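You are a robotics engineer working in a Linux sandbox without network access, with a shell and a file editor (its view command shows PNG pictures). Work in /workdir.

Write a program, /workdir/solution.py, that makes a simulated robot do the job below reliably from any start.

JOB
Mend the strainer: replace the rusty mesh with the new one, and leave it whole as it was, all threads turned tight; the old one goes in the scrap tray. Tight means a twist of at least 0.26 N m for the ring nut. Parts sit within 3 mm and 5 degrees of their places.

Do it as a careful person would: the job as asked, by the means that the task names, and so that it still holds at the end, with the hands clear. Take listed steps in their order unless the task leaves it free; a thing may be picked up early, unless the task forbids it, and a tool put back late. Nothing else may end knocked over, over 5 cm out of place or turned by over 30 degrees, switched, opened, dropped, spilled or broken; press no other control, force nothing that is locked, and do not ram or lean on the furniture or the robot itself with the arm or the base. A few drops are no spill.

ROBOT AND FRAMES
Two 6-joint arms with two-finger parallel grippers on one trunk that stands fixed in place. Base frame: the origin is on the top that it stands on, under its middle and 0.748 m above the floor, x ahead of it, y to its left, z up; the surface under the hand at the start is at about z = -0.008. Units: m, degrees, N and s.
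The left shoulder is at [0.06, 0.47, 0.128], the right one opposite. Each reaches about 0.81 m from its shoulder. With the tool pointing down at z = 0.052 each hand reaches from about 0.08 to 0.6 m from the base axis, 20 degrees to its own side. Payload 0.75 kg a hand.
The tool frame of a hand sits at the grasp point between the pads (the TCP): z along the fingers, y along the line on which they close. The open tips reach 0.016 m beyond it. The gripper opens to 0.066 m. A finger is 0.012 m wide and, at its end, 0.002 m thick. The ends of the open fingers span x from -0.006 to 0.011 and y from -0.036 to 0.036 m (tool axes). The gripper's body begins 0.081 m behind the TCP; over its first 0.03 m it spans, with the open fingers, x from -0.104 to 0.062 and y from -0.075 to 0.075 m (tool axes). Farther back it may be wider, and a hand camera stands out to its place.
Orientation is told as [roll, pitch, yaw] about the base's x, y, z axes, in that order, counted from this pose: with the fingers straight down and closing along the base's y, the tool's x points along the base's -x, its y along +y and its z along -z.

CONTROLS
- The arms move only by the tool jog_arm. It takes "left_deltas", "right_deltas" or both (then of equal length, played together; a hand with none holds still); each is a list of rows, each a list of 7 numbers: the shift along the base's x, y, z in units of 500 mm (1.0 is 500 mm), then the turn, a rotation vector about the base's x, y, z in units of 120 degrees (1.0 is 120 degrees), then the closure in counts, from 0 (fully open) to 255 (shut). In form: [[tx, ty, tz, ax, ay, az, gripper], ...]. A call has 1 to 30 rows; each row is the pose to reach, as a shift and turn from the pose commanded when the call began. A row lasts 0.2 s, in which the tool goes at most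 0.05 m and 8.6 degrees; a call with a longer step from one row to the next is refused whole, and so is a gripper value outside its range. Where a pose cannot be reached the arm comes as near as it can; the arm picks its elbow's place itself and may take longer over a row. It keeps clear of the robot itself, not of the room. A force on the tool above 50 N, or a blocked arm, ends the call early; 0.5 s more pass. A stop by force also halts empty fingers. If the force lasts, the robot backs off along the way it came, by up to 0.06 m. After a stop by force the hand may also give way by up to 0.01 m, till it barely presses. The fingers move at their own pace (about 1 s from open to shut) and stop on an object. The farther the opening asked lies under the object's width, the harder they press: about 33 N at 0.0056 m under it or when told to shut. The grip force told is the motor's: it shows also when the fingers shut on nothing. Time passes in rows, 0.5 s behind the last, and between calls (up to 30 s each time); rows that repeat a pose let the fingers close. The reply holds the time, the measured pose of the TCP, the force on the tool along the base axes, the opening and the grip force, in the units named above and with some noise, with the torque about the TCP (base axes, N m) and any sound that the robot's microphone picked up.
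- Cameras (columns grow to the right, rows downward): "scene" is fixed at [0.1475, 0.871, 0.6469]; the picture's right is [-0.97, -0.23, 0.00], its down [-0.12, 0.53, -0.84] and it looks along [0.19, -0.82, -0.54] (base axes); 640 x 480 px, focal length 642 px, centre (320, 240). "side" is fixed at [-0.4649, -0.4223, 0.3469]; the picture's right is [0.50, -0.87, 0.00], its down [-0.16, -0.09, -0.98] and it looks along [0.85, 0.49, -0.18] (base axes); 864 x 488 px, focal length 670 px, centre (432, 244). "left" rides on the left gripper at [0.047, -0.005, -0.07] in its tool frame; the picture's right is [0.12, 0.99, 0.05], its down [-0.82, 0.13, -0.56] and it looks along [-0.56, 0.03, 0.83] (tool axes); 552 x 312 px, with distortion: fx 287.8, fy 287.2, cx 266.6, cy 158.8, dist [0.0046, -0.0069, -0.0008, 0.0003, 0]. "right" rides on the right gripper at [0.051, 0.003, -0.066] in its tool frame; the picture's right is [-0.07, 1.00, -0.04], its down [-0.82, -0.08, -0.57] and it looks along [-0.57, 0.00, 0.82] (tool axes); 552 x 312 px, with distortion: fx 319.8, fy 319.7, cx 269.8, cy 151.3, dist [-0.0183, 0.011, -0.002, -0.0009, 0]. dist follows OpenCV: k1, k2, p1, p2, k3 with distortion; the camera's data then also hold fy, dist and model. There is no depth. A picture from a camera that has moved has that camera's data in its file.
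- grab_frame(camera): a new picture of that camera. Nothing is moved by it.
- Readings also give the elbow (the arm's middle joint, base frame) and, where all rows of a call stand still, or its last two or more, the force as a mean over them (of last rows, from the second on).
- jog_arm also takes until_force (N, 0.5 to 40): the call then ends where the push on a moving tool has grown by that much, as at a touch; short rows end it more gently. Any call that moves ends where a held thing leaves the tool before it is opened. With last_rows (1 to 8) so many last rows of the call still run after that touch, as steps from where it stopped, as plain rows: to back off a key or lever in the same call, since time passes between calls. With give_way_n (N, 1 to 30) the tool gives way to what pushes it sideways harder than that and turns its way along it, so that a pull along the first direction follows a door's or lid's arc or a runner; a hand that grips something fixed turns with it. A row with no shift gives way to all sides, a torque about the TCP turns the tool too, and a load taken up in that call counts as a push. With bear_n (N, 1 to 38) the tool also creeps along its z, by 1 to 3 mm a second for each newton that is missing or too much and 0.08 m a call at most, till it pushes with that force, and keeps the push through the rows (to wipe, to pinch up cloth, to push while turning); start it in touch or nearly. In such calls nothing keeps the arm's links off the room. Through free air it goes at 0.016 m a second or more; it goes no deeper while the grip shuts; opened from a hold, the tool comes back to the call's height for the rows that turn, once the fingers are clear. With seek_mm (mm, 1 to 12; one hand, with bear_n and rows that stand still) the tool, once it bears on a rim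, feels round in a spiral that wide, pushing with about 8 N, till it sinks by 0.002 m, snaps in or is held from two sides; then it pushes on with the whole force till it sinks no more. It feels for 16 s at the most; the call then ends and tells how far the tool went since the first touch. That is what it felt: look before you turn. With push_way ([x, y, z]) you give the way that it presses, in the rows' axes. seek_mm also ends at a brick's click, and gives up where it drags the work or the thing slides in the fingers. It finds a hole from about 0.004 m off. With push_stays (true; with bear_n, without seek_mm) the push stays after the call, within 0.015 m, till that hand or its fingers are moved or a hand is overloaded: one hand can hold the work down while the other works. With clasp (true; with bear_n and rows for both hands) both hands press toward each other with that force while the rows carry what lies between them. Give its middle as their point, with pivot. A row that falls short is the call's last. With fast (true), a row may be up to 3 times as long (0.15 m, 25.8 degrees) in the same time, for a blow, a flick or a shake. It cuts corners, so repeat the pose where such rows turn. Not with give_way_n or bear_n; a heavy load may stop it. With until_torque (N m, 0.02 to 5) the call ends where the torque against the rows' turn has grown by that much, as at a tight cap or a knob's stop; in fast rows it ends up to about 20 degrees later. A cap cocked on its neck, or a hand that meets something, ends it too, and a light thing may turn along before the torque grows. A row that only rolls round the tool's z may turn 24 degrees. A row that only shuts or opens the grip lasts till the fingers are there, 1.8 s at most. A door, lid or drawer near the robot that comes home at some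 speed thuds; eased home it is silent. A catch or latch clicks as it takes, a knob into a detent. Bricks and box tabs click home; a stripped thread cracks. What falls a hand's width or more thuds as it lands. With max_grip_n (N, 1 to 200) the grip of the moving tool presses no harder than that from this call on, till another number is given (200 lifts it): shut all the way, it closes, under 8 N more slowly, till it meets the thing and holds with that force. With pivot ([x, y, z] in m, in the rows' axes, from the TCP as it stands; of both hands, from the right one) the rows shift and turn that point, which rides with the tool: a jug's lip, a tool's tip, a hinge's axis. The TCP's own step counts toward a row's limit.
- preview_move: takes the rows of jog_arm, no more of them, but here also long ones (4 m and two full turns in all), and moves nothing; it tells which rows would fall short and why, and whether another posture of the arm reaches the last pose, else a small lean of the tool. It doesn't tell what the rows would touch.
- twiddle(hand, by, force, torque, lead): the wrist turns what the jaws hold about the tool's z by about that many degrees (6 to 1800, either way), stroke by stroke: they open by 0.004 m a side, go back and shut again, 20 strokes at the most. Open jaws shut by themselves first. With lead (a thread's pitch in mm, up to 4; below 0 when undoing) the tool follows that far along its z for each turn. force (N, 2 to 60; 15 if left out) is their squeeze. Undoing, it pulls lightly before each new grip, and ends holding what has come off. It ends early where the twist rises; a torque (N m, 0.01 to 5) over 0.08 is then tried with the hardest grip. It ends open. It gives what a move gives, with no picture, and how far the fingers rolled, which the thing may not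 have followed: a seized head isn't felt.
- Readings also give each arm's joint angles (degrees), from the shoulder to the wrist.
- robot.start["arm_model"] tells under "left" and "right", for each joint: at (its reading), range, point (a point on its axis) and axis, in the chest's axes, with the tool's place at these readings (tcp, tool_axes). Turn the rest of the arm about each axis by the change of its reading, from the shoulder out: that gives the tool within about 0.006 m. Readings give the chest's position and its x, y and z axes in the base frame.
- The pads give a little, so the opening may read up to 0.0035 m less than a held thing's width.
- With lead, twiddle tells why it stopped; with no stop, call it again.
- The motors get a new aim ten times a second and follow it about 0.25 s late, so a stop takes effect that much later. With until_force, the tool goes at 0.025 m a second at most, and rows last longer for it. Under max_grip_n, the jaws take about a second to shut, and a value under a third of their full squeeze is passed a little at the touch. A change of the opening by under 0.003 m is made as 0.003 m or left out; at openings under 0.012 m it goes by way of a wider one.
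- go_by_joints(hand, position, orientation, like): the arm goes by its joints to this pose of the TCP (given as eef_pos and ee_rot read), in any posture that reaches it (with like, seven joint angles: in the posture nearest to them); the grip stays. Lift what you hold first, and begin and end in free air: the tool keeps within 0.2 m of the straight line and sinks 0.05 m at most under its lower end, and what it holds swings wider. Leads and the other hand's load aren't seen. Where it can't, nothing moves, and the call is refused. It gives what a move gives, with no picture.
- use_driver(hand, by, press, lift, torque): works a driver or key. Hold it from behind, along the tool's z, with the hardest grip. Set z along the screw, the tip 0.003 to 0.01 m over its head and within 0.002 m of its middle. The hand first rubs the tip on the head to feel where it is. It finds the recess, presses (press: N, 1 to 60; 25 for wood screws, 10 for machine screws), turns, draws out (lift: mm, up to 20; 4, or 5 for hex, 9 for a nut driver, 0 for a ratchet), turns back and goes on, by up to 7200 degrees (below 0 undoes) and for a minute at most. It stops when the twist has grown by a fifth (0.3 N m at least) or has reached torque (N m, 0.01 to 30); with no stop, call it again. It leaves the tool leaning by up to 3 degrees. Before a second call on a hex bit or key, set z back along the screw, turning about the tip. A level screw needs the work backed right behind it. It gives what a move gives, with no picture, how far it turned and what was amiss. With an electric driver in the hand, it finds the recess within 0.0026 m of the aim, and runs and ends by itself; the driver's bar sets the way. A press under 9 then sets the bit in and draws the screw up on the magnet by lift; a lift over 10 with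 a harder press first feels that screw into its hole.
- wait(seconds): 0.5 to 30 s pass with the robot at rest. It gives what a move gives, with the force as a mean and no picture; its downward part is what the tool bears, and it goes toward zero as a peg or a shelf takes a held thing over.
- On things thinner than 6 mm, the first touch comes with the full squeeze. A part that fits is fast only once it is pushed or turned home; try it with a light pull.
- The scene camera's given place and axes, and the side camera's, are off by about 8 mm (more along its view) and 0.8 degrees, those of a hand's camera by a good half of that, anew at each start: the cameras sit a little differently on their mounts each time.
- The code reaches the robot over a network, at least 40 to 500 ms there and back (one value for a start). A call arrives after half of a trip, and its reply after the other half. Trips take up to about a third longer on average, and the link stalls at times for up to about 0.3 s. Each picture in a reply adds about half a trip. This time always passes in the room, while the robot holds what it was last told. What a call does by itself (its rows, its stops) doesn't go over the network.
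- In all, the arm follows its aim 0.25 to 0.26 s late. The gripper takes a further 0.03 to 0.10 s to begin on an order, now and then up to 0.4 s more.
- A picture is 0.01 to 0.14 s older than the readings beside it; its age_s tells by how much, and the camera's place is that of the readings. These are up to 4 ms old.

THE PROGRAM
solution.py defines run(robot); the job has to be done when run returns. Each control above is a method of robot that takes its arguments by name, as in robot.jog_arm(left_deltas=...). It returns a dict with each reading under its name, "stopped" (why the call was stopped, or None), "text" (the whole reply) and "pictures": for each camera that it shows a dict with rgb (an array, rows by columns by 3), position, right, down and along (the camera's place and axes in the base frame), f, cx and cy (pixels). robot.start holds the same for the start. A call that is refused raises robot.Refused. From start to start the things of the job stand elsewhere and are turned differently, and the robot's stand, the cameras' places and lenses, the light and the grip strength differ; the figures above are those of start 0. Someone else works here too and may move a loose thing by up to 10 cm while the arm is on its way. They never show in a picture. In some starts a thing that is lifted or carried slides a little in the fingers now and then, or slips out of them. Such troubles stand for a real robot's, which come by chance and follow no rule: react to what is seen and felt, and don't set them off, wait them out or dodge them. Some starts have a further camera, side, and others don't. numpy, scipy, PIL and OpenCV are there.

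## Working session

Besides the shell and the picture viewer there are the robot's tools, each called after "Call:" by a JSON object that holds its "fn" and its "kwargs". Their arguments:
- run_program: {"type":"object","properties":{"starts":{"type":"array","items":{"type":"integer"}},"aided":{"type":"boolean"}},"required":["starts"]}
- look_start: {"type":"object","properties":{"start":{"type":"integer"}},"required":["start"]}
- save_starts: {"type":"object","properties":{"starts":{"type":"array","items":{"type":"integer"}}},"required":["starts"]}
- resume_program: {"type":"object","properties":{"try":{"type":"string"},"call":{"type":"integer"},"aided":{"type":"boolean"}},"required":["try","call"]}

Start 0 reads:
t: 0.0
left_eef_pos: [0.2765, 0.0891, 0.2766]
left_ee_rot: [0.8, 0.4, 0.0]
left_contact_force: [-0.9, 0.0, 0.4]
left_ft_torque: [-0.01, 0.02, -0.03]
left_width: 0.066
left_gripper_force: 0.1
left_joint angles: [60.4, 18.8, 0.0, 55.0, 0.0, 107.0, 60.3]
left_elbow: [0.1358, 0.3369, 0.3932]
right_eef_pos: [0.2741, -0.0958, 0.2772]
right_ee_rot: [-0.6, 0.4, 0.0]
right_contact_force: [-0.2, 0.7, -0.2]
right_ft_torque: [0.01, 0.02, 0.03]
right_width: 0.066
right_gripper_force: 0.1
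right_joint angles: [60.2, 16.9, 0.0, 57.9, 0.1, 106.0, 60.2]
right_elbow: [0.1321, -0.3449, 0.3979]
chest position: [-0.0, -0.0001, 0.1279]
chest axes: [[1.0, 0.0, 0.0], [0.0, 1.0, 0.0], [0.0, 0.0, 1.0]]
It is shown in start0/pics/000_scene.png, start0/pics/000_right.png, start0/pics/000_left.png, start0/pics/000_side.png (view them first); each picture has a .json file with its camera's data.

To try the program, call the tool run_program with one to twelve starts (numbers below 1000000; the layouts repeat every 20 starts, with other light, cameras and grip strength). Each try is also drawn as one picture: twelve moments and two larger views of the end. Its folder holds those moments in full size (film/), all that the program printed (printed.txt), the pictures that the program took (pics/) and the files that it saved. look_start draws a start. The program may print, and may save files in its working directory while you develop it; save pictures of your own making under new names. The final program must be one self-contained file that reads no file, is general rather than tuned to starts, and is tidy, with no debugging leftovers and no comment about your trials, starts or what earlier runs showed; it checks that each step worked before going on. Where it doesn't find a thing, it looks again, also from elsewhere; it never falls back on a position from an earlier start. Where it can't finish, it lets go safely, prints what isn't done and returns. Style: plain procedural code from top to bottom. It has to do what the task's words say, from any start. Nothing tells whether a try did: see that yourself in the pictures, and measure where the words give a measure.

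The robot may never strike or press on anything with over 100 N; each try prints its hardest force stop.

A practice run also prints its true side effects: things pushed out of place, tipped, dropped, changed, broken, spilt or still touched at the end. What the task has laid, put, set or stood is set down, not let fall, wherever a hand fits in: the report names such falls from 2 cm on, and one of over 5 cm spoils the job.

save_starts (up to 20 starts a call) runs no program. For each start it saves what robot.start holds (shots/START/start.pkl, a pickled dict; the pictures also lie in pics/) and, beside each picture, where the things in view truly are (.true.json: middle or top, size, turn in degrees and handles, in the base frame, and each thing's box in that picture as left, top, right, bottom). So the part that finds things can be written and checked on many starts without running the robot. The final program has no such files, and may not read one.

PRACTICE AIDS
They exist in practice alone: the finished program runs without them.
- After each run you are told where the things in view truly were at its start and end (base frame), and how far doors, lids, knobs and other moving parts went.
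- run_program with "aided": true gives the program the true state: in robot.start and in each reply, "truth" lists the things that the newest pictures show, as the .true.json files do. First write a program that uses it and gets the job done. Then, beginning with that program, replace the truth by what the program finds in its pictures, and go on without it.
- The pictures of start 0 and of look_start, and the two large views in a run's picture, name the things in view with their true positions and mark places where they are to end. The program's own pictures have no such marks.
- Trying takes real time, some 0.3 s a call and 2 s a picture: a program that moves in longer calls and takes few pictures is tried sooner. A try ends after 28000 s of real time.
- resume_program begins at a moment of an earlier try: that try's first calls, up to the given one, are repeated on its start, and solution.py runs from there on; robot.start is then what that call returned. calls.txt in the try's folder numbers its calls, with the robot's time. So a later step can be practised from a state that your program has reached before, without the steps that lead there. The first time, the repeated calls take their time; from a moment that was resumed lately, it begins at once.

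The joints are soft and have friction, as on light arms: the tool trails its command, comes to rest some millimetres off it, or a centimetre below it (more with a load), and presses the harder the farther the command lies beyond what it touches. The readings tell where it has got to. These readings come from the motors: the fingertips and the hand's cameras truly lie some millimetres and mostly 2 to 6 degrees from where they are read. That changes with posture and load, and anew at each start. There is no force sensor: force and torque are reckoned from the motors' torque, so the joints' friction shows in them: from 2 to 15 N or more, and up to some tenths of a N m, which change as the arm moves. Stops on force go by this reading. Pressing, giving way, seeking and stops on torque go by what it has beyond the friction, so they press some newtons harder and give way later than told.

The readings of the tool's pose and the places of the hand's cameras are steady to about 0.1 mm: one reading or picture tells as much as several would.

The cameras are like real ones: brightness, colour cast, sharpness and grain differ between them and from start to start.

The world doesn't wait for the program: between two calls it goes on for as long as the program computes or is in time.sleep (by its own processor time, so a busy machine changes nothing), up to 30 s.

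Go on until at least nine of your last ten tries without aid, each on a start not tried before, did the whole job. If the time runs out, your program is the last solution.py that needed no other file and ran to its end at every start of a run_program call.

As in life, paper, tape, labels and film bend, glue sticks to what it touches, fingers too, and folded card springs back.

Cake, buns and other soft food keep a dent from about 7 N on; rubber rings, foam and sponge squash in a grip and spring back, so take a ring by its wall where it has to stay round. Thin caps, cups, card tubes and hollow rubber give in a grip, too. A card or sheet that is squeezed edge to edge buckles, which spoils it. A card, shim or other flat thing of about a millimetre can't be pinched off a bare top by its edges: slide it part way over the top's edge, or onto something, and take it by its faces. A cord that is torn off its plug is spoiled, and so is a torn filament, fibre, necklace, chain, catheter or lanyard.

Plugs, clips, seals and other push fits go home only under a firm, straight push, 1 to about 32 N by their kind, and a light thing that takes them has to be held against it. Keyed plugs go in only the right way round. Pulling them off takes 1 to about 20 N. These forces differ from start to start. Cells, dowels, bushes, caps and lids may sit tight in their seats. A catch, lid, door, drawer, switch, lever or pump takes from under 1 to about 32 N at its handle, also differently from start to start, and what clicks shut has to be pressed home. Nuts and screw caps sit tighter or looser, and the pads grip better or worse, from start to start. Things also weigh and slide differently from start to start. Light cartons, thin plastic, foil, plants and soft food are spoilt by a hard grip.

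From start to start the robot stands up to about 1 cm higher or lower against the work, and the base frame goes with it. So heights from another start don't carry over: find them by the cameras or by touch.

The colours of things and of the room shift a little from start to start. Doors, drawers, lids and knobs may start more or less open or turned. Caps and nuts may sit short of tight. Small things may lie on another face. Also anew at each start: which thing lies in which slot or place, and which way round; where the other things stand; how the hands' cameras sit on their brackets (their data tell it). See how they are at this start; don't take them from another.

```bash
cd /workdir; ls -laR . | head -50; cat start0/pics/*.json; nproc; free -g; python3 -V
```

```text
.:
total 16
drwxr-xr-x  4 agent agent 4096 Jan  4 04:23 .
drwxr-xr-x 22 root  root  4096 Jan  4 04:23 ..
drwxr-xr-x  2 agent agent 4096 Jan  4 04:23 pics
drwxr-xr-x  3 agent agent 4096 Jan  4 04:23 start0

./pics:
total 8
drwxr-xr-x 2 agent agent 4096 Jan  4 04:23 .
drwxr-xr-x 4 agent agent 4096 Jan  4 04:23 ..

./start0:
total 12
drwxr-xr-x 3 agent agent 4096 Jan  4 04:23 .
drwxr-xr-x 4 agent agent 4096 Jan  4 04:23 ..
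drwxr-xr-x 2 agent agent 4096 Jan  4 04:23 pics

./start0/pics:
total 1684
drwxr-xr-x 2 agent agent   4096 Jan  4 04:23 .
drwxr-xr-x 3 agent agent   4096 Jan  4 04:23 ..
-rw-r--r-- 1 agent agent    275 Jan  1  1970 000_left.json
-rw-r--r-- 1 agent agent 272049 Jan  1  1970 000_left.png
-rw-r--r-- 1 agent agent    276 Jan  1  1970 000_right.json
-rw-r--r-- 1 agent agent 279215 Jan  1  1970 000_right.png
-rw-r--r-- 1 agent agent    198 Jan  1  1970 000_scene.json
-rw-r--r-- 1 agent agent 476911 Jan  1  1970 000_scene.png
-rw-r--r-- 1 agent agent    196 Jan  1  1970 000_side.json
-rw-r--r-- 1 agent agent 663542 Jan  1  1970 000_side.png
{"position": [0.2298, 0.0823, 0.347], "right": [-0.1237, 0.9915, -0.0401], "down": [0.8212, 0.125, 0.5568], "along": [0.5571, 0.0359, -0.8297], "f": 287.8, "cx": 266.6, "cy": 158.8, "fy": 287.2, "dist": [0.0046, -0.0069, -0.0008, 0.0003, 0], "model": "radial", "age_s": 0.09}{"position": [0.2241, -0.0915, 0.3432], "right": [0.0698, 0.9971, 0.0307], "down": [0.822, -0.075, 0.5646], "along": [0.5652, -0.0141, -0.8248], "f": 319.8, "cx": 269.8, "cy": 151.3, "fy": 319.7, "dist": [-0.0183, 0.011, -0.002, -0.0009, 0], "model": "radial", "age_s": 0.082}{"position": [0.1475, 0.871, 0.6469], "right": [-0.9736, -0.2281, 0.0], "down": [-0.1233, 0.5263, -0.8413], "along": [0.1919, -0.8191, -0.5405], "f": 642.2, "cx": 320.0, "cy": 240.0, "age_s": 0.085}{"position": [-0.4649, -0.4223, 0.3469], "right": [0.4996, -0.8663, 0.0], "down": [-0.159, -0.0917, -0.983], "along": [0.8516, 0.4911, -0.1835], "f": 670.4, "cx": 432.0, "cy": 244.0, "age_s": 0.1}2
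               total        used        free      shared  buff/cache   available
Mem:               3           0           3           0           0           3
Swap:              0           0           0
Python 3.13.15
```

View /workdir/start0/pics/000_scene.png

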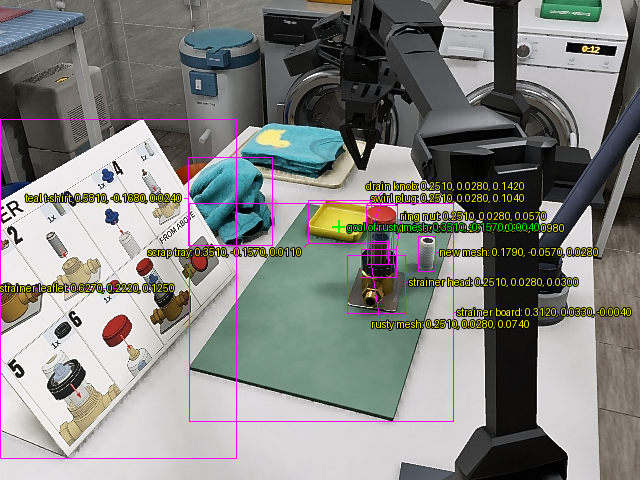

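View /workdir/start0/pics/000_right.png

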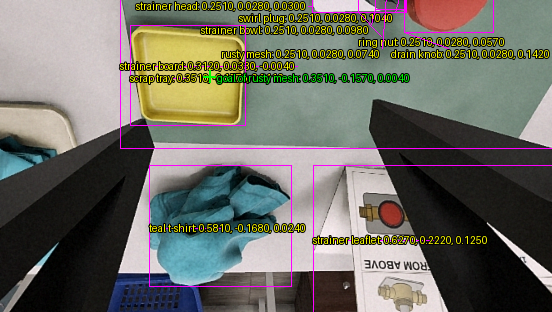

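View /workdir/start0/pics/000_left.png

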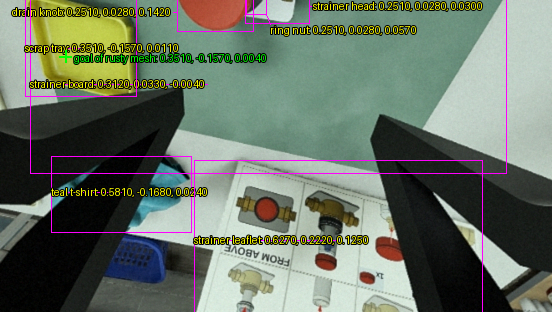

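View /workdir/start0/pics/000_side.png

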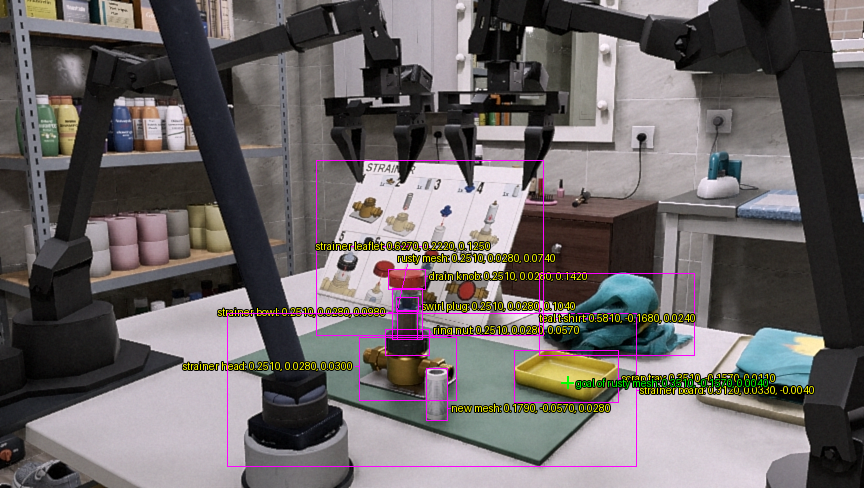

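Call:
{"fn": "save_starts", "kwargs": {"starts": [0,1,2,3,4,5,6,7,8,9,10,11,12,13,14,15,16,17,18,19]}}

```text
shots/0: start.pkl, pics/000_scene.true.json, pics/000_right.true.json, pics/000_left.true.json, pics/000_side.true.json
shots/1: start.pkl, pics/000_scene.true.json, pics/000_right.true.json, pics/000_left.true.json, pics/000_side.true.json
shots/2: start.pkl, pics/000_scene.true.json, pics/000_right.true.json, pics/000_left.true.json, pics/000_side.true.json
shots/3: start.pkl, pics/000_scene.true.json, pics/000_right.true.json, pics/000_left.true.json, pics/000_side.true.json
shots/4: start.pkl, pics/000_scene.true.json, pics/000_right.true.json, pics/000_left.true.json, pics/000_side.true.json
shots/5: start.pkl, pics/000_scene.true.json, pics/000_right.true.json, pics/000_left.true.json, pics/000_side.true.json
shots/6: start.pkl, pics/000_scene.true.json, pics/000_right.true.json, pics/000_left.true.json, pics/000_side.true.json
shots/7: start.pkl, pics/000_scene.true.json, pics/000_right.true.json, pics/000_left.true.json, pics/000_side.true.json
shots/8: start.pkl, pics/000_scene.true.json, pics/000_right.true.json, pics/000_left.true.json, pics/000_side.true.json
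shots/9: start.pkl, pics/000_scene.true.json, pics/000_right.true.json, pics/000_left.true.json, pics/000_side.true.json
shots/10: start.pkl, pics/000_scene.true.json, pics/000_right.true.json, pics/000_left.true.json, pics/000_side.true.json
shots/11: start.pkl, pics/000_scene.true.json, pics/000_right.true.json, pics/000_left.true.json, pics/000_side.true.json
shots/12: start.pkl, pics/000_scene.true.json, pics/000_right.true.json, pics/000_left.true.json, pics/000_side.true.json
shots/13: start.pkl, pics/000_scene.true.json, pics/000_right.true.json, pics/000_left.true.json, pics/000_side.true.json
shots/14: start.pkl, pics/000_scene.true.json, pics/000_right.true.json, pics/000_left.true.json, pics/000_side.true.json
shots/15: start.pkl, pics/000_scene.true.json, pics/000_right.true.json, pics/000_left.true.json, pics/000_side.true.json
shots/16: start.pkl, pics/000_scene.true.json, pics/000_right.true.json, pics/000_left.true.json, pics/000_side.true.json
shots/17: start.pkl, pics/000_scene.true.json, pics/000_right.true.json, pics/000_left.true.json, pics/000_side.true.json
shots/18: start.pkl, pics/000_scene.true.json, pics/000_right.true.json, pics/000_left.true.json, pics/000_side.true.json
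shots/19: start.pkl, pics/000_scene.true.json, pics/000_right.true.json, pics/000_left.true.json, pics/000_side.true.json
```

```bash
cd /workdir; ls shots/0 shots/0/pics shots/11/pics; cat shots/0/pics/000_scene.true.json; echo; python3 -c "
import pickle
d=pickle.load(open('shots/0/start.pkl','rb'))
for k,v in d.items():
    if k=='pictures':
        for c,p in v.items(): print(c,{a:(b if a!='rgb' else b.shape) for a,b in p.items()})
    else: print(k,':',v)
"
```

```text
shots/0:
pics
start.pkl

shots/0/pics:
000_left.json
000_left.png
000_left.true.json
000_right.json
000_right.png
000_right.true.json
000_scene.json
000_scene.png
000_scene.true.json
000_side.json
000_side.png
000_side.true.json

shots/11/pics:
000_left.json
000_left.png
000_left.true.json
000_right.json
000_right.png
000_right.true.json
000_scene.json
000_scene.png
000_scene.true.json
000_side.json
000_side.png
000_side.true.json
{"time_s": 0.0, "things": [{"name": "new mesh", "centre": [0.179, -0.057, 0.028], "size": [0.025, 0.025, 0.055], "yaw": 170.0, "tilt": 0, "foot_top_z": [0.0, 0.055], "box": [418, 236, 435, 271]}, {"name": "swirl plug", "centre": [0.251, 0.028, 0.104], "size": [0.029, 0.029, 0.022], "yaw": -91.0, "tilt": 0, "foot_top_z": [0.093, 0.115], "box": [371, 229, 389, 243]}, {"name": "strainer bowl", "centre": [0.251, 0.028, 0.098], "size": [0.047, 0.047, 0.095], "yaw": -91.0, "tilt": 0, "foot_top_z": [0.05, 0.145], "box": [367, 225, 393, 264]}, {"name": "ring nut", "centre": [0.251, 0.028, 0.057], "size": [0.057, 0.057, 0.019], "yaw": -91.0, "tilt": 0, "foot_top_z": [0.047, 0.066], "box": [361, 249, 396, 277]}, {"name": "drain knob", "centre": [0.251, 0.028, 0.142], "size": [0.048, 0.048, 0.016], "yaw": -91.0, "tilt": 0, "foot_top_z": [0.134, 0.15], "box": [366, 205, 397, 229]}, {"name":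 "rusty mesh", "centre": [0.251, 0.028, 0.074], "size": [0.025, 0.025, 0.055], "yaw": -91.0, "tilt": 0, "foot_top_z": [0.046, 0.101], "box": [371, 241, 388, 264]}, {"name": "scrap", "top": [0.351, -0.157, 0.004], "size": [0.104, 0.094], "yaw": 83.0}, {"name": "strainer head", "centre": [0.251, 0.028, 0.03], "size": [0.132, 0.08, 0.06], "yaw": -91.0, "tilt": 0, "foot_top_z": [0.0, 0.06], "box": [347, 255, 405, 313]}, {"name": "strainer board", "centre": [0.312, 0.033, -0.004], "size": [0.5, 0.3, 0.008], "yaw": -95.0, "tilt": 0, "foot_top_z": [-0.008, 0.0], "box": [189, 203, 453, 421]}, {"name": "scrap tray", "centre": [0.351, -0.157, 0.011], "size": [0.11, 0.1, 0.022], "yaw": 83.0, "tilt": 0, "foot_top_z": [0.0, 0.022], "box": [308, 200, 371, 243]}, {"name": "teal t-shirt", "centre": [0.581, -0.168, 0.024], "corners": [[0.487, -0.114, -0.006], [0.642, -0.273, -0.004], [0.676, -0.228, -0.004], [0.545, -0.046, 0.001]], "top_z": 0.104, "own_corners": [[0.66, -0.171, -0.006], [0.587, -0.172, -0.006], [0.541, -0.065, -0.007], [0.628, -0.249, -0.007]], "lies_open": 0.2, "neck": [0.499, -0.137, -0.003], "box": [188, 157, 272, 245]}, {"name": "strainer leaflet", "centre": [0.627, 0.222, 0.125], "size": [0.42, 0.193, 0.265], "yaw": -100.0, "tilt": 0, "foot_top_z": [-0.008, 0.258], "box": [0, 119, 236, 458]}]}
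stopped : None
text : t: 0.0
left_eef_pos: [0.2765, 0.0891, 0.2766]
left_ee_rot: [0.8, 0.4, 0.0]
left_contact_force: [-0.9, 0.0, 0.4]
left_ft_torque: [-0.01, 0.02, -0.03]
left_width: 0.066
left_gripper_force: 0.1
left_joint angles: [60.4, 18.8, 0.0, 55.0, 0.0, 107.0, 60.3]
left_elbow: [0.1358, 0.3369, 0.3932]
right_eef_pos: [0.2741, -0.0958, 0.2772]
right_ee_rot: [-0.6, 0.4, 0.0]
right_contact_force: [-0.2, 0.7, -0.2]
right_ft_torque: [0.01, 0.02, 0.03]
right_width: 0.066
right_gripper_force: 0.1
right_joint angles: [60.2, 16.9, 0.0, 57.9, 0.1, 106.0, 60.2]
right_elbow: [0.1321, -0.3449, 0.3979]
chest position: [-0.0, -0.0001, 0.1279]
chest axes: [[1.0, 0.0, 0.0], [0.0, 1.0, 0.0], [0.0, 0.0, 1.0]]
t : 0.0
left_eef_pos : [0.2765, 0.0891, 0.2766]
left_ee_rot : [0.8, 0.4, 0.0]
left_contact_force : [-0.9, 0.0, 0.4]
left_ft_torque : [-0.01, 0.02, -0.03]
left_width : 0.066
left_gripper_force : 0.1
left_joint angles : [60.4, 18.8, 0.0, 55.0, 0.0, 107.0, 60.3]
left_elbow : [0.1358, 0.3369, 0.3932]
right_eef_pos : [0.2741, -0.0958, 0.2772]
right_ee_rot : [-0.6, 0.4, 0.0]
right_contact_force : [-0.2, 0.7, -0.2]
right_ft_torque : [0.01, 0.02, 0.03]
right_width : 0.066
right_gripper_force : 0.1
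right_joint angles : [60.2, 16.9, 0.0, 57.9, 0.1, 106.0, 60.2]
right_elbow : [0.1321, -0.3449, 0.3979]
chest position : [-0.0, -0.0001, 0.1279]
chest axes : [[1.0, 0.0, 0.0], [0.0, 1.0, 0.0], [0.0, 0.0, 1.0]]
scene {'position': array([0.1475, 0.871 , 0.6469]), 'right': array([-0.9736, -0.2281,  0.    ]), 'down': array([-0.1233,  0.5263, -0.8413]), 'along': array([ 0.1919, -0.8191, -0.5405]), 'f': 642.2, 'cx': 320.0, 'cy': 240.0, 'age_s': 0.085, 'rgb': (480, 640, 3)}
right {'position': array([ 0.2241, -0.0915,  0.3432]), 'right': array([0.0698, 0.9971, 0.0307]), 'down': array([ 0.822 , -0.075 ,  0.5646]), 'along': array([ 0.5652, -0.0141, -0.8248]), 'f': 319.8, 'cx': 269.8, 'cy': 151.3, 'fy': 319.7, 'dist': array([-0.0183,  0.011 , -0.002 , -0.0009,  0.    ]), 'model': 'radial', 'age_s': 0.082, 'rgb': (312, 552, 3)}
left {'position': array([0.2298, 0.0823, 0.347 ]), 'right': array([-0.1237,  0.9915, -0.0401]), 'down': array([0.8212, 0.125 , 0.5568]), 'along': array([ 0.5571,  0.0359, -0.8297]), 'f': 287.8, 'cx': 266.6, 'cy': 158.8, 'fy': 287.2, 'dist': array([ 0.0046, -0.0069, -0.0008,  0.0003,  0.    ]), 'model': 'radial', 'age_s': 0.09, 'rgb': (312, 552, 3)}
side {'position': array([-0.4649, -0.4223,  0.3469]), 'right': array([ 0.4996, -0.8663,  0.    ]), 'down': array([-0.159 , -0.0917, -0.983 ]), 'along': array([ 0.8516,  0.4911, -0.1835]), 'f': 670.4, 'cx': 432.0, 'cy': 244.0, 'age_s': 0.1, 'rgb': (488, 864, 3)}
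arm_model : {'left': {'at': [60.41, 18.82, 0.01, 55.04, -0.01, 107.04, 60.31], 'range': [[-175.0, 175.0], [-104.0, 70.0], [0.0, 0.0], [2.0, 178.0], [-175.0, 175.0], [-105.0, 126.0], [-175.0, 175.0]], 'point': [[0.06, 0.47, -0.048], [0.06, 0.47, 0.0], [0.06, 0.47, 0.0], [0.1356, 0.3368, 0.2648], [0.2305, 0.1698, 0.3204], [0.2779, 0.0862, 0.3482], [0.2771, 0.0877, 0.2435]], 'axis': [[0.0, 0.0, -1.0], [0.8696, 0.4938, 0.0], [0.0, 0.0, 0.0], [0.8696, 0.4938, 0.0], [-0.4743, 0.8353, -0.278], [0.8696, 0.4938, 0.0002], [0.0076, -0.0138, 0.9999]], 'slides': [False, False, False, False, False, False, False], 'tcp': [0.2765, 0.089, 0.1485], 'tool_axes': [[-1.0, 0.0008, 0.0068], [0.0009, 0.9999, 0.0138], [-0.0068, 0.0138, -0.9999]]}, 'right': {'at': [60.19, 16.87, 0.0, 57.89, 0.1, 105.96, 60.16], 'range': [[-175.0, 175.0], [-104.0, 70.0], [0.0, 0.0], [2.0, 178.0], [-175.0, 175.0], [-105.0, 126.0], [-175.0, 175.0]], 'point': [[0.06, -0.47, -0.048], [0.06, -0.47, 0.0], [0.06, -0.47, 0.0], [0.1316, -0.345, 0.2698], [0.2275, -0.1776, 0.3224], [0.2755, -0.0939, 0.3487], [0.2747, -0.0949, 0.244]], 'axis': [[0.0, 0.0, 1.0], [-0.8677, 0.4971, 0.0], [0.0, 0.0, 0.0], [-0.8677, 0.4971, 0.0], [0.4796, 0.8371, 0.263], [-0.8679, 0.4967, 0.0016], [-0.0076, -0.01, -0.9999]], 'slides': [False, False, False, False, False, False, False], 'tcp': [0.2741, -0.0959, 0.149], 'tool_axes': [[-1.0, -0.0002, 0.0068], [-0.0003, 1.0, -0.01], [-0.0068, -0.01, -0.9999]]}}
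```

```bash
cd /workdir; cat > tab.py <<'E'
import json,glob,os
for s in range(20):
    T={}
    for f in glob.glob(f'shots/{s}/pics/*.true.json'):
        for t in json.load(open(f))['things']: T[t['name']]=t
    sc=json.load(open(f'shots/{s}/pics/000_scene.json'))
    print(s, os.path.exists(f'shots/{s}/pics/000_side.png'), sc['position'], sc['f'])
    for n,t in T.items():
        print('   ',n,t.get('centre',t.get('top')),t.get('size'),t.get('yaw'),t.get('tilt'),t.get('foot_top_z'))
E
python3 tab.py | head -120
python3 -c "
from PIL import Image
im=Image.open('shots/0/pics/000_side.png').crop((300,150,640,440)).resize((1360,1160),Image.LANCZOS); im.save('/tmp/a.png')
im=Image.open('shots/0/pics/000_scene.png').crop((0,110,460,460)).resize((1380,1050),Image.LANCZOS); im.save('/tmp/b.png')
"
```

```text
0 True [0.1475, 0.871, 0.6469] 642.2
    new mesh [0.179, -0.057, 0.028] [0.025, 0.025, 0.055] 170.0 0 [0.0, 0.055]
    swirl plug [0.251, 0.028, 0.104] [0.029, 0.029, 0.022] -91.0 0 [0.093, 0.115]
    strainer bowl [0.251, 0.028, 0.098] [0.047, 0.047, 0.095] -91.0 0 [0.05, 0.145]
    ring nut [0.251, 0.028, 0.057] [0.057, 0.057, 0.019] -91.0 0 [0.047, 0.066]
    drain knob [0.251, 0.028, 0.142] [0.048, 0.048, 0.016] -91.0 0 [0.134, 0.15]
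    rusty mesh [0.251, 0.028, 0.074] [0.025, 0.025, 0.055] -91.0 0 [0.046, 0.101]
    scrap [0.351, -0.157, 0.004] [0.104, 0.094] 83.0 None None
    strainer head [0.251, 0.028, 0.03] [0.132, 0.08, 0.06] -91.0 0 [0.0, 0.06]
    strainer board [0.312, 0.033, -0.004] [0.5, 0.3, 0.008] -95.0 0 [-0.008, 0.0]
    scrap tray [0.351, -0.157, 0.011] [0.11, 0.1, 0.022] 83.0 0 [0.0, 0.022]
    teal t-shirt [0.581, -0.168, 0.024] None None None None
    strainer leaflet [0.627, 0.222, 0.125] [0.42, 0.193, 0.265] -100.0 0 [-0.008, 0.258]
1 True [-0.0474, 0.6698, 0.8209] 626.5
    new mesh [0.253, -0.095, 0.035] [0.025, 0.025, 0.055] 156.0 0 [0.008, 0.063]
    swirl plug [0.211, 0.106, 0.112] [0.029, 0.029, 0.022] -94.0 0 [0.101, 0.123]
    strainer bowl [0.211, 0.106, 0.105] [0.047, 0.047, 0.095] -94.0 0 [0.058, 0.153]
    ring nut [0.211, 0.106, 0.064] [0.057, 0.057, 0.019] -94.0 0 [0.055, 0.074]
    drain knob [0.211, 0.106, 0.149] [0.048, 0.048, 0.016] -94.0 0 [0.141, 0.157]
    rusty mesh [0.211, 0.106, 0.081] [0.025, 0.025, 0.055] -94.0 0 [0.054, 0.109]
    scrap [0.361, -0.063, 0.012] [0.104, 0.094] 101.0 None None
    scrap tray [0.361, -0.063, 0.019] [0.11, 0.1, 0.022] 101.0 0 [0.008, 0.03]
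    strainer leaflet [0.529, 0.331, 0.132] [0.42, 0.193, 0.265] -85.0 0 [0.0, 0.265]
    strainer head [0.211, 0.106, 0.038] [0.132, 0.08, 0.06] -94.0 0 [0.008, 0.068]
    strainer board [0.282, 0.099, 0.004] [0.5, 0.3, 0.008] -79.0 0 [0.0, 0.008]
    teal t-shirt [0.598, -0.015, 0.032] None None None None
2 True [-0.3411, -0.4645, 0.6537] 659.4
    new mesh [0.145, 0.042, 0.03] [0.025, 0.025, 0.055] 1.0 0 [0.002, 0.057]
    swirl plug [0.199, -0.047, 0.106] [0.029, 0.029, 0.022] -109.0 0 [0.095, 0.117]
    strainer bowl [0.199, -0.047, 0.1] [0.047, 0.047, 0.095] -109.0 0 [0.052, 0.147]
    ring nut [0.199, -0.047, 0.059] [0.057, 0.057, 0.019] -109.0 0 [0.049, 0.068]
    drain knob [0.199, -0.047, 0.143] [0.048, 0.048, 0.016] -109.0 0 [0.135, 0.151]
    rusty mesh [0.199, -0.047, 0.076] [0.025, 0.025, 0.055] -109.0 0 [0.048, 0.103]
    scrap [0.24, -0.184, 0.006] [0.104, 0.094] 173.0 None None
    scrap tray [0.24, -0.184, 0.013] [0.11, 0.1, 0.022] 173.0 0 [0.002, 0.024]
    strainer head [0.199, -0.047, 0.032] [0.132, 0.08, 0.06] -109.0 0 [0.002, 0.062]
    strainer board [0.263, -0.032, -0.002] [0.5, 0.3, 0.008] -100.0 0 [-0.006, 0.002]
    teal t-shirt [0.516, -0.253, 0.026] None None None None
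    strainer leaflet [0.582, 0.11, 0.127] [0.42, 0.193, 0.265] -103.0 0 [-0.006, 0.26]
    folded teal t-shirt [0.43, -0.52, 0.008] [0.189, 0.229, 0.021] 79.0 0 [-0.004, 0.021]
3 True [-0.3519, 0.796, 1.0406] 659.4
    new mesh [0.17, 0.067, 0.029] [0.025, 0.025, 0.055] 51.0 0 [0.001, 0.056]
    swirl plug [0.259, 0.061, 0.105] [0.029, 0.029, 0.022] -91.0 0 [0.094, 0.116]
    strainer bowl [0.259, 0.061, 0.099] [0.047, 0.047, 0.095] -91.0 0 [0.051, 0.146]
    ring nut [0.259, 0.061, 0.057] [0.057, 0.057, 0.019] -91.0 0 [0.048, 0.067]
    drain knob [0.259, 0.061, 0.142] [0.048, 0.048, 0.016] -91.0 0 [0.134, 0.15]
    rusty mesh [0.259, 0.061, 0.075] [0.025, 0.025, 0.055] -91.0 0 [0.047, 0.102]
    scrap [0.374, -0.094, 0.005] [0.104, 0.094] -16.0 None None
    strainer head [0.259, 0.061, 0.031] [0.132, 0.08, 0.06] -91.0 0 [0.001, 0.061]
    scrap tray [0.374, -0.094, 0.012] [0.11, 0.1, 0.022] -16.0 0 [0.001, 0.023]
    strainer board [0.316, 0.061, -0.003] [0.5, 0.3, 0.008] -85.0 0 [-0.007, 0.001]
    strainer leaflet [0.59, 0.322, 0.126] [0.42, 0.193, 0.265] -78.0 0 [-0.007, 0.258]
    teal t-shirt [0.617, -0.088, 0.025] None None None None
4 True [-0.4, -0.6167, 0.9563] 659.4
    new mesh [0.171, -0.18, 0.028] [0.025, 0.025, 0.055] -144.0 0 [0.0, 0.055]
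    swirl plug [0.239, 0.008, 0.104] [0.029, 0.029, 0.022] -105.0 0 [0.093, 0.115]
    strainer bowl [0.239, 0.008, 0.098] [0.047, 0.047, 0.095] -105.0 0 [0.05, 0.145]
    ring nut [0.239, 0.008, 0.057] [0.057, 0.057, 0.019] -105.0 0 [0.047, 0.066]
    drain knob [0.239, 0.008, 0.141] [0.048, 0.048, 0.016] -105.0 0 [0.133, 0.149]
    rusty mesh [0.239, 0.008, 0.074] [0.025, 0.025, 0.055] -105.0 0 [0.046, 0.101]
    scrap [0.287, -0.153, 0.004] [0.104, 0.094] 2.0 None None
    strainer head [0.239, 0.008, 0.03] [0.132, 0.08, 0.06] -105.0 0 [0.0, 0.06]
    scrap tray [0.287, -0.153, 0.011] [0.11, 0.1, 0.022] 2.0 0 [0.0, 0.022]
    strainer board [0.302, 0.014, -0.004] [0.5, 0.3, 0.008] -96.0 0 [-0.008, 0.0]
    teal t-shirt [0.568, -0.19, 0.024] None None None None
    strainer leaflet [0.616, 0.18, 0.125] [0.42, 0.193, 0.265] -93.0 0 [-0.008, 0.257]
    folded teal t-shirt [0.5, -0.462, 0.006] [0.189, 0.229, 0.021] 83.0 0 [-0.006, 0.019]
    linen tray [0.501, -0.465, -0.002] [0.24, 0.29, 0.012] 84.0 0 [-0.008, 0.004]
5 True [-0.6038, -0.6049, 0.8008] 659.4
    new mesh [0.122, -0.185, 0.028] [0.025, 0.025, 0.055] 155.0 0 [0.001, 0.056]
    swirl plug [0.2, 0.042, 0.105] [0.029, 0.029, 0.022] -102.0 0 [0.094, 0.116]
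    strainer bowl [0.2, 0.042, 0.098] [0.047, 0.047, 0.095] -102.0 0 [0.051, 0.146]
    ring nut [0.2, 0.042, 0.057] [0.057, 0.057, 0.019] -102.0 0 [0.048, 0.067]
    drain knob [0.2, 0.042, 0.142] [0.048, 0.048, 0.016] -102.0 0 [0.134, 0.15]
    rusty mesh [0.2, 0.042, 0.074] [0.025, 0.025, 0.055] -102.0 0 [0.047, 0.102]
    scrap [0.28, -0.145, 0.005] [0.104, 0.094] 17.0 None None
    scrap tray [0.28, -0.145, 0.012] [0.11, 0.1, 0.022] 17.0 0 [0.001, 0.023]
    strainer head [0.2, 0.042, 0.031] [0.132, 0.08, 0.06] -102.0 0 [0.001, 0.061]
    strainer board [0.263, 0.028, -0.003] [0.5, 0.3, 0.008] -102.0 0 [-0.007, 0.001]
    teal t-shirt [0.506, -0.204, 0.025] None None None None
    strainer leaflet [0.584, 0.165, 0.125] [0.42, 0.193, 0.265] -106.0 0 [-0.007, 0.258]
    folded teal t-shirt [0.409, -0.468, 0.007] [0.189, 0.229, 0.021] 77.0 0 [-0.006, 0.019]
    linen tray [0.41, -0.47, -0.001] [0.24, 0.29, 0.012] 78.0 0 [-0.007, 0.005]
6 True [-0.191, 0.6308, 0.8172] 582.0
    new mesh [0.178, -0.024, 0.031] [0.025, 0.025, 0.055] -104.0 0 [0.003, 0.058]
    swirl plug [0.236, 0.073, 0.107] [0.029, 0.029, 0.022] -76.0 0 [0.096, 0.118]
    strainer bowl [0.236, 0.073, 0.101] [0.047, 0.047, 0.095] -76.0 0 [0.053, 0.148]
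    ring nut [0.236, 0.073, 0.06] [0.057, 0.057, 0.019] -76.0 0 [0.05, 0.069]
    drain knob [0.236, 0.073, 0.145] [0.048, 0.048, 0.016] -76.0 0 [0.137, 0.153]
    rusty mesh [0.236, 0.073, 0.077] [0.025, 0.025, 0.055] -76.0 0 [0.049, 0.104]
    scrap [0.267, -0.151, 0.007] [0.104, 0.094] 50.0 None None
    scrap tray [0.267, -0.151, 0.014] [0.11, 0.1, 0.022] 50.0 0 [0.003, 0.025]
    strainer head [0.236, 0.073, 0.033] [0.132, 0.08, 0.06] -76.0 0 [0.003, 0.063]
    strainer board [0.292, 0.062, -0.001] [0.5, 0.3, 0.008] -90.0 0 [-0.005, 0.003]
    strainer leaflet [0.592, 0.289, 0.128] [0.42, 0.193, 0.265] -93.0 0 [-0.005, 0.261]
    teal t-shirt [0.58, -0.11, 0.027] None None None None
7 True [-0.7199, 1.0341, 1.28] 659.4
    new mesh [0.131, -0.065, 0.033] [0.025, 0.025, 0.055] -40.0 0 [0.006, 0.061]
    swirl plug [0.205, 0.088, 0.11] [0.029, 0.029, 0.022] -102.0 0 [0.099, 0.121]
    strainer bowl [0.205, 0.088, 0.103] [0.047, 0.047, 0.095] -102.0 0 [0.056, 0.151]
    ring nut [0.205, 0.088, 0.062] [0.057, 0.057, 0.019] -102.0 0 [0.053, 0.072]
    drain knob [0.205, 0.088, 0.147] [0.048, 0.048, 0.016] -102.0 0 [0.139, 0.155]
    rusty mesh [0.205, 0.088, 0.079] [0.025, 0.025, 0.055] -102.0 0 [0.052, 0.107]
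    scrap [0.311, -0.107, 0.01] [0.104, 0.094] 92.0 None None
    scrap tray [0.311, -0.107, 0.017] [0.11, 0.1, 0.022] 92.0 0 [0.006, 0.028]
    strainer head [0.205, 0.088, 0.036] [0.132, 0.08, 0.06] -102.0 0 [0.006, 0.066]
    strainer board [0.259, 0.076, 0.002] [0.5, 0.3, 0.008] -91.0 0 [-0.002, 0.006]
    strainer leaflet [0.534, 0.332, 0.13] [0.42, 0.193, 0.265] -91.0 0 [-0.002, 0.263]
    teal t-shirt [0.544, -0.102, 0.03] None None None None
8 True [-0.2909, -0.5185, 0.7842] 616.7
    new mesh [0.106, -0.172, 0.03] [0.025, 0.025, 0.055] 66.0 0 [0.003, 0.058]
    swirl plug [0.171, -0.037, 0.107] [0.029, 0.029, 0.022] -83.0 0 [0.096, 0.118]
    strainer bowl [0.171, -0.037, 0.1] [0.047, 0.047, 0.095] -83.0 0 [0.053, 0.148]
    ring nut [0.171, -0.037, 0.059] [0.057, 0.057, 0.019] -83.0 0 [0.05, 0.069]
    drain knob [0.171, -0.037, 0.144] [0.048, 0.048, 0.016] -83.0 0 [0.136, 0.152]
    rusty mesh [0.171, -0.037, 0.076] [0.025, 0.025, 0.055] -83.0 0 [0.049, 0.104]
    scrap [0.24, -0.212, 0.007] [0.104, 0.094] -80.0 None None
    scrap tray [0.24, -0.212, 0.014] [0.11, 0.1, 0.022] -80.0 0 [0.003, 0.025]
    strainer leaflet [0.511, 0.221, 0.127] [0.42, 0.193, 0.265] -88.0 0 [-0.005, 0.26]
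    teal t-shirt [0.541, -0.16, 0.027] None None None None
```

View /tmp/a.png

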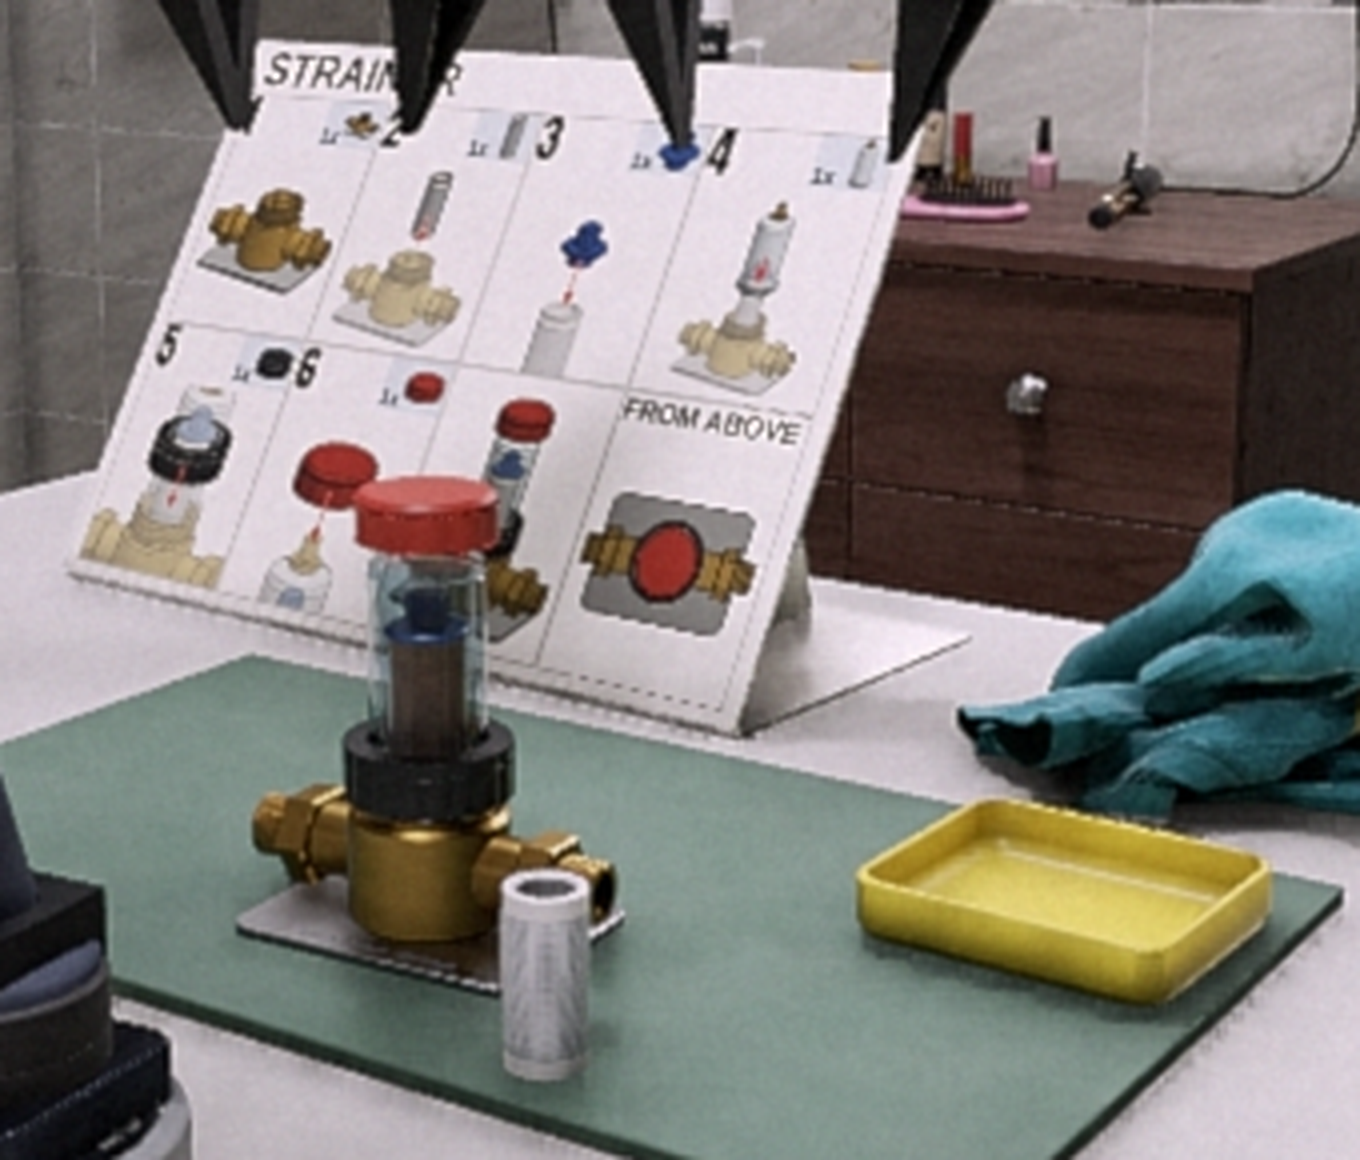

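View /tmp/b.png

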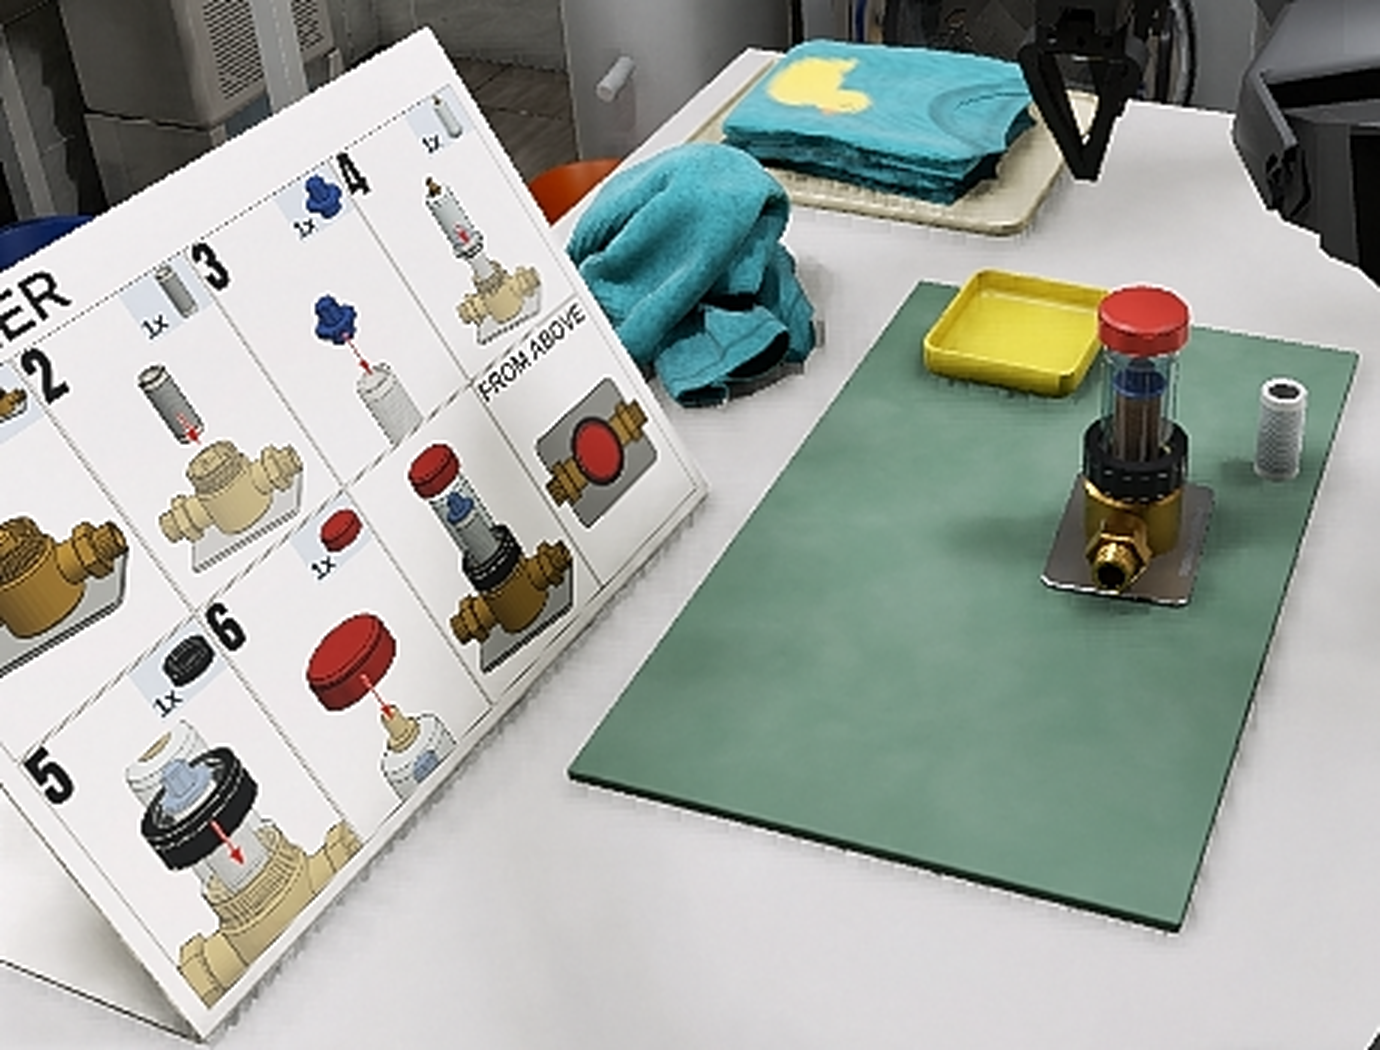

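```bash
cd /workdir; cat > tab.py <<'E'
import json,glob,os
import matplotlib
E
python3 -c "import matplotlib; print(matplotlib.__version__)"; python3 -c "import cv2,scipy,numpy; print(cv2.__version__,scipy.__version__,numpy.__version__)"; pip list 2>/dev/null
cat > tab.py <<'E'
import json,glob,os
for s in range(20):
    T={}
    for f in glob.glob(f'shots/{s}/pics/*.true.json'):
        for t in json.load(open(f))['things']: T[t['name']]=t
    sc=json.load(open(f'shots/{s}/pics/000_scene.json'))
    o=f"{s} side={int(os.path.exists(f'shots/{s}/pics/000_side.png'))} "
    for n in ['strainer head','new mesh','scrap tray','strainer board','strainer leaflet','drain knob']:
        t=T.get(n)
        if t: o+=f"{n[-5:]} {t['centre'][:2]} {t['yaw']:.0f} "+(f"z{t['foot_top_z']} t{t['tilt']} " if n in('new mesh','drain knob') else '')
        else: o+=n+' NONE '
    print(o)
    print('      ',[n for n in T if n not in('strainer head','new mesh','scrap tray','strainer board','strainer leaflet','drain knob','scrap','swirl plug','rusty mesh','ring nut','strainer bowl')])
E
python3 tab.py
python3 -c "
from PIL import Image
for k in range(2):
  W=Image.new('RGB',(640*3,480*4))
  for i in range(10):
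    W.paste(Image.open(f'shots/{k*10+i}/pics/000_scene.png'),(640*(i%3),480*(i//3)))
  W.save(f'/tmp/s{k}.png')
"
```

```text
4.12.0 1.16.1 2.3.5
0 side=1  head [0.251, 0.028] -91  mesh [0.179, -0.057] 170 z[0.0, 0.055] t0  tray [0.351, -0.157] 83 board [0.312, 0.033] -95 aflet [0.627, 0.222] -100  knob [0.251, 0.028] -91 z[0.134, 0.15] t0 
       ['teal t-shirt']
1 side=1  head [0.211, 0.106] -94  mesh [0.253, -0.095] 156 z[0.008, 0.063] t0  tray [0.361, -0.063] 101 board [0.282, 0.099] -79 aflet [0.529, 0.331] -85  knob [0.211, 0.106] -94 z[0.141, 0.157] t0 
       ['teal t-shirt']
2 side=1  head [0.199, -0.047] -109  mesh [0.145, 0.042] 1 z[0.002, 0.057] t0  tray [0.24, -0.184] 173 board [0.263, -0.032] -100 aflet [0.582, 0.11] -103  knob [0.199, -0.047] -109 z[0.135, 0.151] t0 
       ['teal t-shirt', 'folded teal t-shirt']
3 side=1  head [0.259, 0.061] -91  mesh [0.17, 0.067] 51 z[0.001, 0.056] t0  tray [0.374, -0.094] -16 board [0.316, 0.061] -85 aflet [0.59, 0.322] -78  knob [0.259, 0.061] -91 z[0.134, 0.15] t0 
       ['teal t-shirt']
4 side=1  head [0.239, 0.008] -105  mesh [0.171, -0.18] -144 z[0.0, 0.055] t0  tray [0.287, -0.153] 2 board [0.302, 0.014] -96 aflet [0.616, 0.18] -93  knob [0.239, 0.008] -105 z[0.133, 0.149] t0 
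       ['teal t-shirt', 'folded teal t-shirt', 'linen tray']
5 side=1  head [0.2, 0.042] -102  mesh [0.122, -0.185] 155 z[0.001, 0.056] t0  tray [0.28, -0.145] 17 board [0.263, 0.028] -102 aflet [0.584, 0.165] -106  knob [0.2, 0.042] -102 z[0.134, 0.15] t0 
       ['teal t-shirt', 'folded teal t-shirt', 'linen tray']
6 side=1  head [0.236, 0.073] -76  mesh [0.178, -0.024] -104 z[0.003, 0.058] t0  tray [0.267, -0.151] 50 board [0.292, 0.062] -90 aflet [0.592, 0.289] -93  knob [0.236, 0.073] -76 z[0.137, 0.153] t0 
       ['teal t-shirt']
7 side=1  head [0.205, 0.088] -102  mesh [0.131, -0.065] -40 z[0.006, 0.061] t0  tray [0.311, -0.107] 92 board [0.259, 0.076] -91 aflet [0.534, 0.332] -91  knob [0.205, 0.088] -102 z[0.139, 0.155] t0 
       ['teal t-shirt']
8 side=1  head [0.171, -0.037] -83  mesh [0.106, -0.172] 66 z[0.003, 0.058] t0  tray [0.24, -0.212] -80 board [0.236, -0.02] -84 aflet [0.511, 0.221] -88  knob [0.171, -0.037] -83 z[0.136, 0.152] t0 
       ['teal t-shirt', 'folded teal t-shirt', 'linen tray']
9 side=1  head [0.21, 0.035] -97  mesh [0.042, -0.104] 78 z[-0.005, 0.025] t90  tray [0.235, -0.152] 161 board [0.265, 0.021] -103 aflet [0.582, 0.117] -99  knob [0.21, 0.035] -97 z[0.139, 0.155] t0 
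       ['teal t-shirt', 'folded teal t-shirt', 'linen tray']
10 side=1  head [0.22, 0.069] -92  mesh [0.241, -0.088] 146 z[-0.002, 0.053] t0  tray [0.351, -0.09] -129 board [0.274, 0.079] -82 aflet [0.512, 0.371] -78  knob [0.22, 0.069] -92 z[0.131, 0.147] t0 
       ['teal t-shirt']
11 side=1  head [0.207, -0.016] -88  mesh [0.111, -0.169] 177 z[0.002, 0.057] t0  tray [0.28, -0.202] 89 board [0.258, -0.019] -101 aflet [0.591, 0.085] -102  knob [0.207, -0.016] -88 z[0.135, 0.151] t0 
       ['teal t-shirt', 'folded teal t-shirt', 'linen tray']
12 side=1  head [0.158, 0.03] -101  mesh [0.007, -0.101] 77 z[-0.006, 0.025] t90  tray [0.233, -0.163] 79 board [0.222, 0.017] -101 aflet [0.553, 0.122] -101  knob [0.158, 0.03] -101 z[0.138, 0.154] t0 
       ['teal t-shirt', 'folded teal t-shirt', 'linen tray']
13 side=1  head [0.163, 0.027] -101  mesh [0.098, 0.081] 114 z[0.003, 0.058] t0  tray [0.198, -0.122] -160 board [0.232, 0.026] -101 aflet [0.55, 0.176] -102  knob [0.163, 0.027] -101 z[0.136, 0.152] t0 
       ['teal t-shirt', 'folded teal t-shirt', 'linen tray']
14 side=1  head [0.288, -0.043] -100  mesh [0.189, -0.121] -48 z[0.001, 0.056] t0  tray [0.384, -0.211] 159 board [0.343, -0.019] -93 aflet [0.657, 0.209] -94  knob [0.288, -0.043] -100 z[0.135, 0.151] t0 
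       ['teal t-shirt', 'folded teal t-shirt', 'linen tray']
15 side=1  head [0.169, -0.026] -98  mesh [0.097, -0.242] -20 z[0.006, 0.061] t0  tray [0.278, -0.201] 101 board [0.233, -0.035] -98 aflet [0.554, 0.178] -100  knob [0.169, -0.026] -98 z[0.139, 0.155] t0 
       ['folded teal t-shirt', 'teal t-shirt', 'linen tray']
16 side=1  head [0.204, 0.078] -79  mesh [0.137, 0.047] 162 z[0.001, 0.056] t0 scrap tray NONE board [0.267, 0.091] -79 aflet [0.499, 0.396] -73  knob [0.204, 0.078] -79 z[0.134, 0.15] t0 
       []
17 side=1  head [0.215, 0.012] -84  mesh [0.17, -0.206] -156 z[-0.001, 0.054] t0  tray [0.334, -0.156] 81 board [0.274, 0.001] -90 aflet [0.547, 0.223] -93  knob [0.215, 0.012] -84 z[0.132, 0.148] t0 
       ['teal t-shirt', 'folded teal t-shirt']
18 side=1  head [0.217, 0.047] -85  mesh [0.184, -0.182] -75 z[0.0, 0.055] t0  tray [0.336, -0.107] -130 board [0.273, 0.041] -87 aflet [0.544, 0.291] -86  knob [0.217, 0.047] -85 z[0.133, 0.149] t0 
       ['teal t-shirt', 'folded teal t-shirt', 'linen tray']
19 side=1  head [0.264, -0.016] -88  mesh [0.203, -0.164] -163 z[-0.001, 0.054] t0  tray [0.35, -0.191] -114 board [0.313, -0.029] -96 aflet [0.624, 0.149] -92  knob [0.264, -0.016] -88 z[0.133, 0.149] t0 
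       ['teal t-shirt', 'folded teal t-shirt', 'linen tray']Traceback (most recent call last):
  File "<string>", line 1, in <module>
    import matplotlib; print(matplotlib.__version__)
    ^^^^^^^^^^^^^^^^^
ModuleNotFoundError: No module named 'matplotlib'
```

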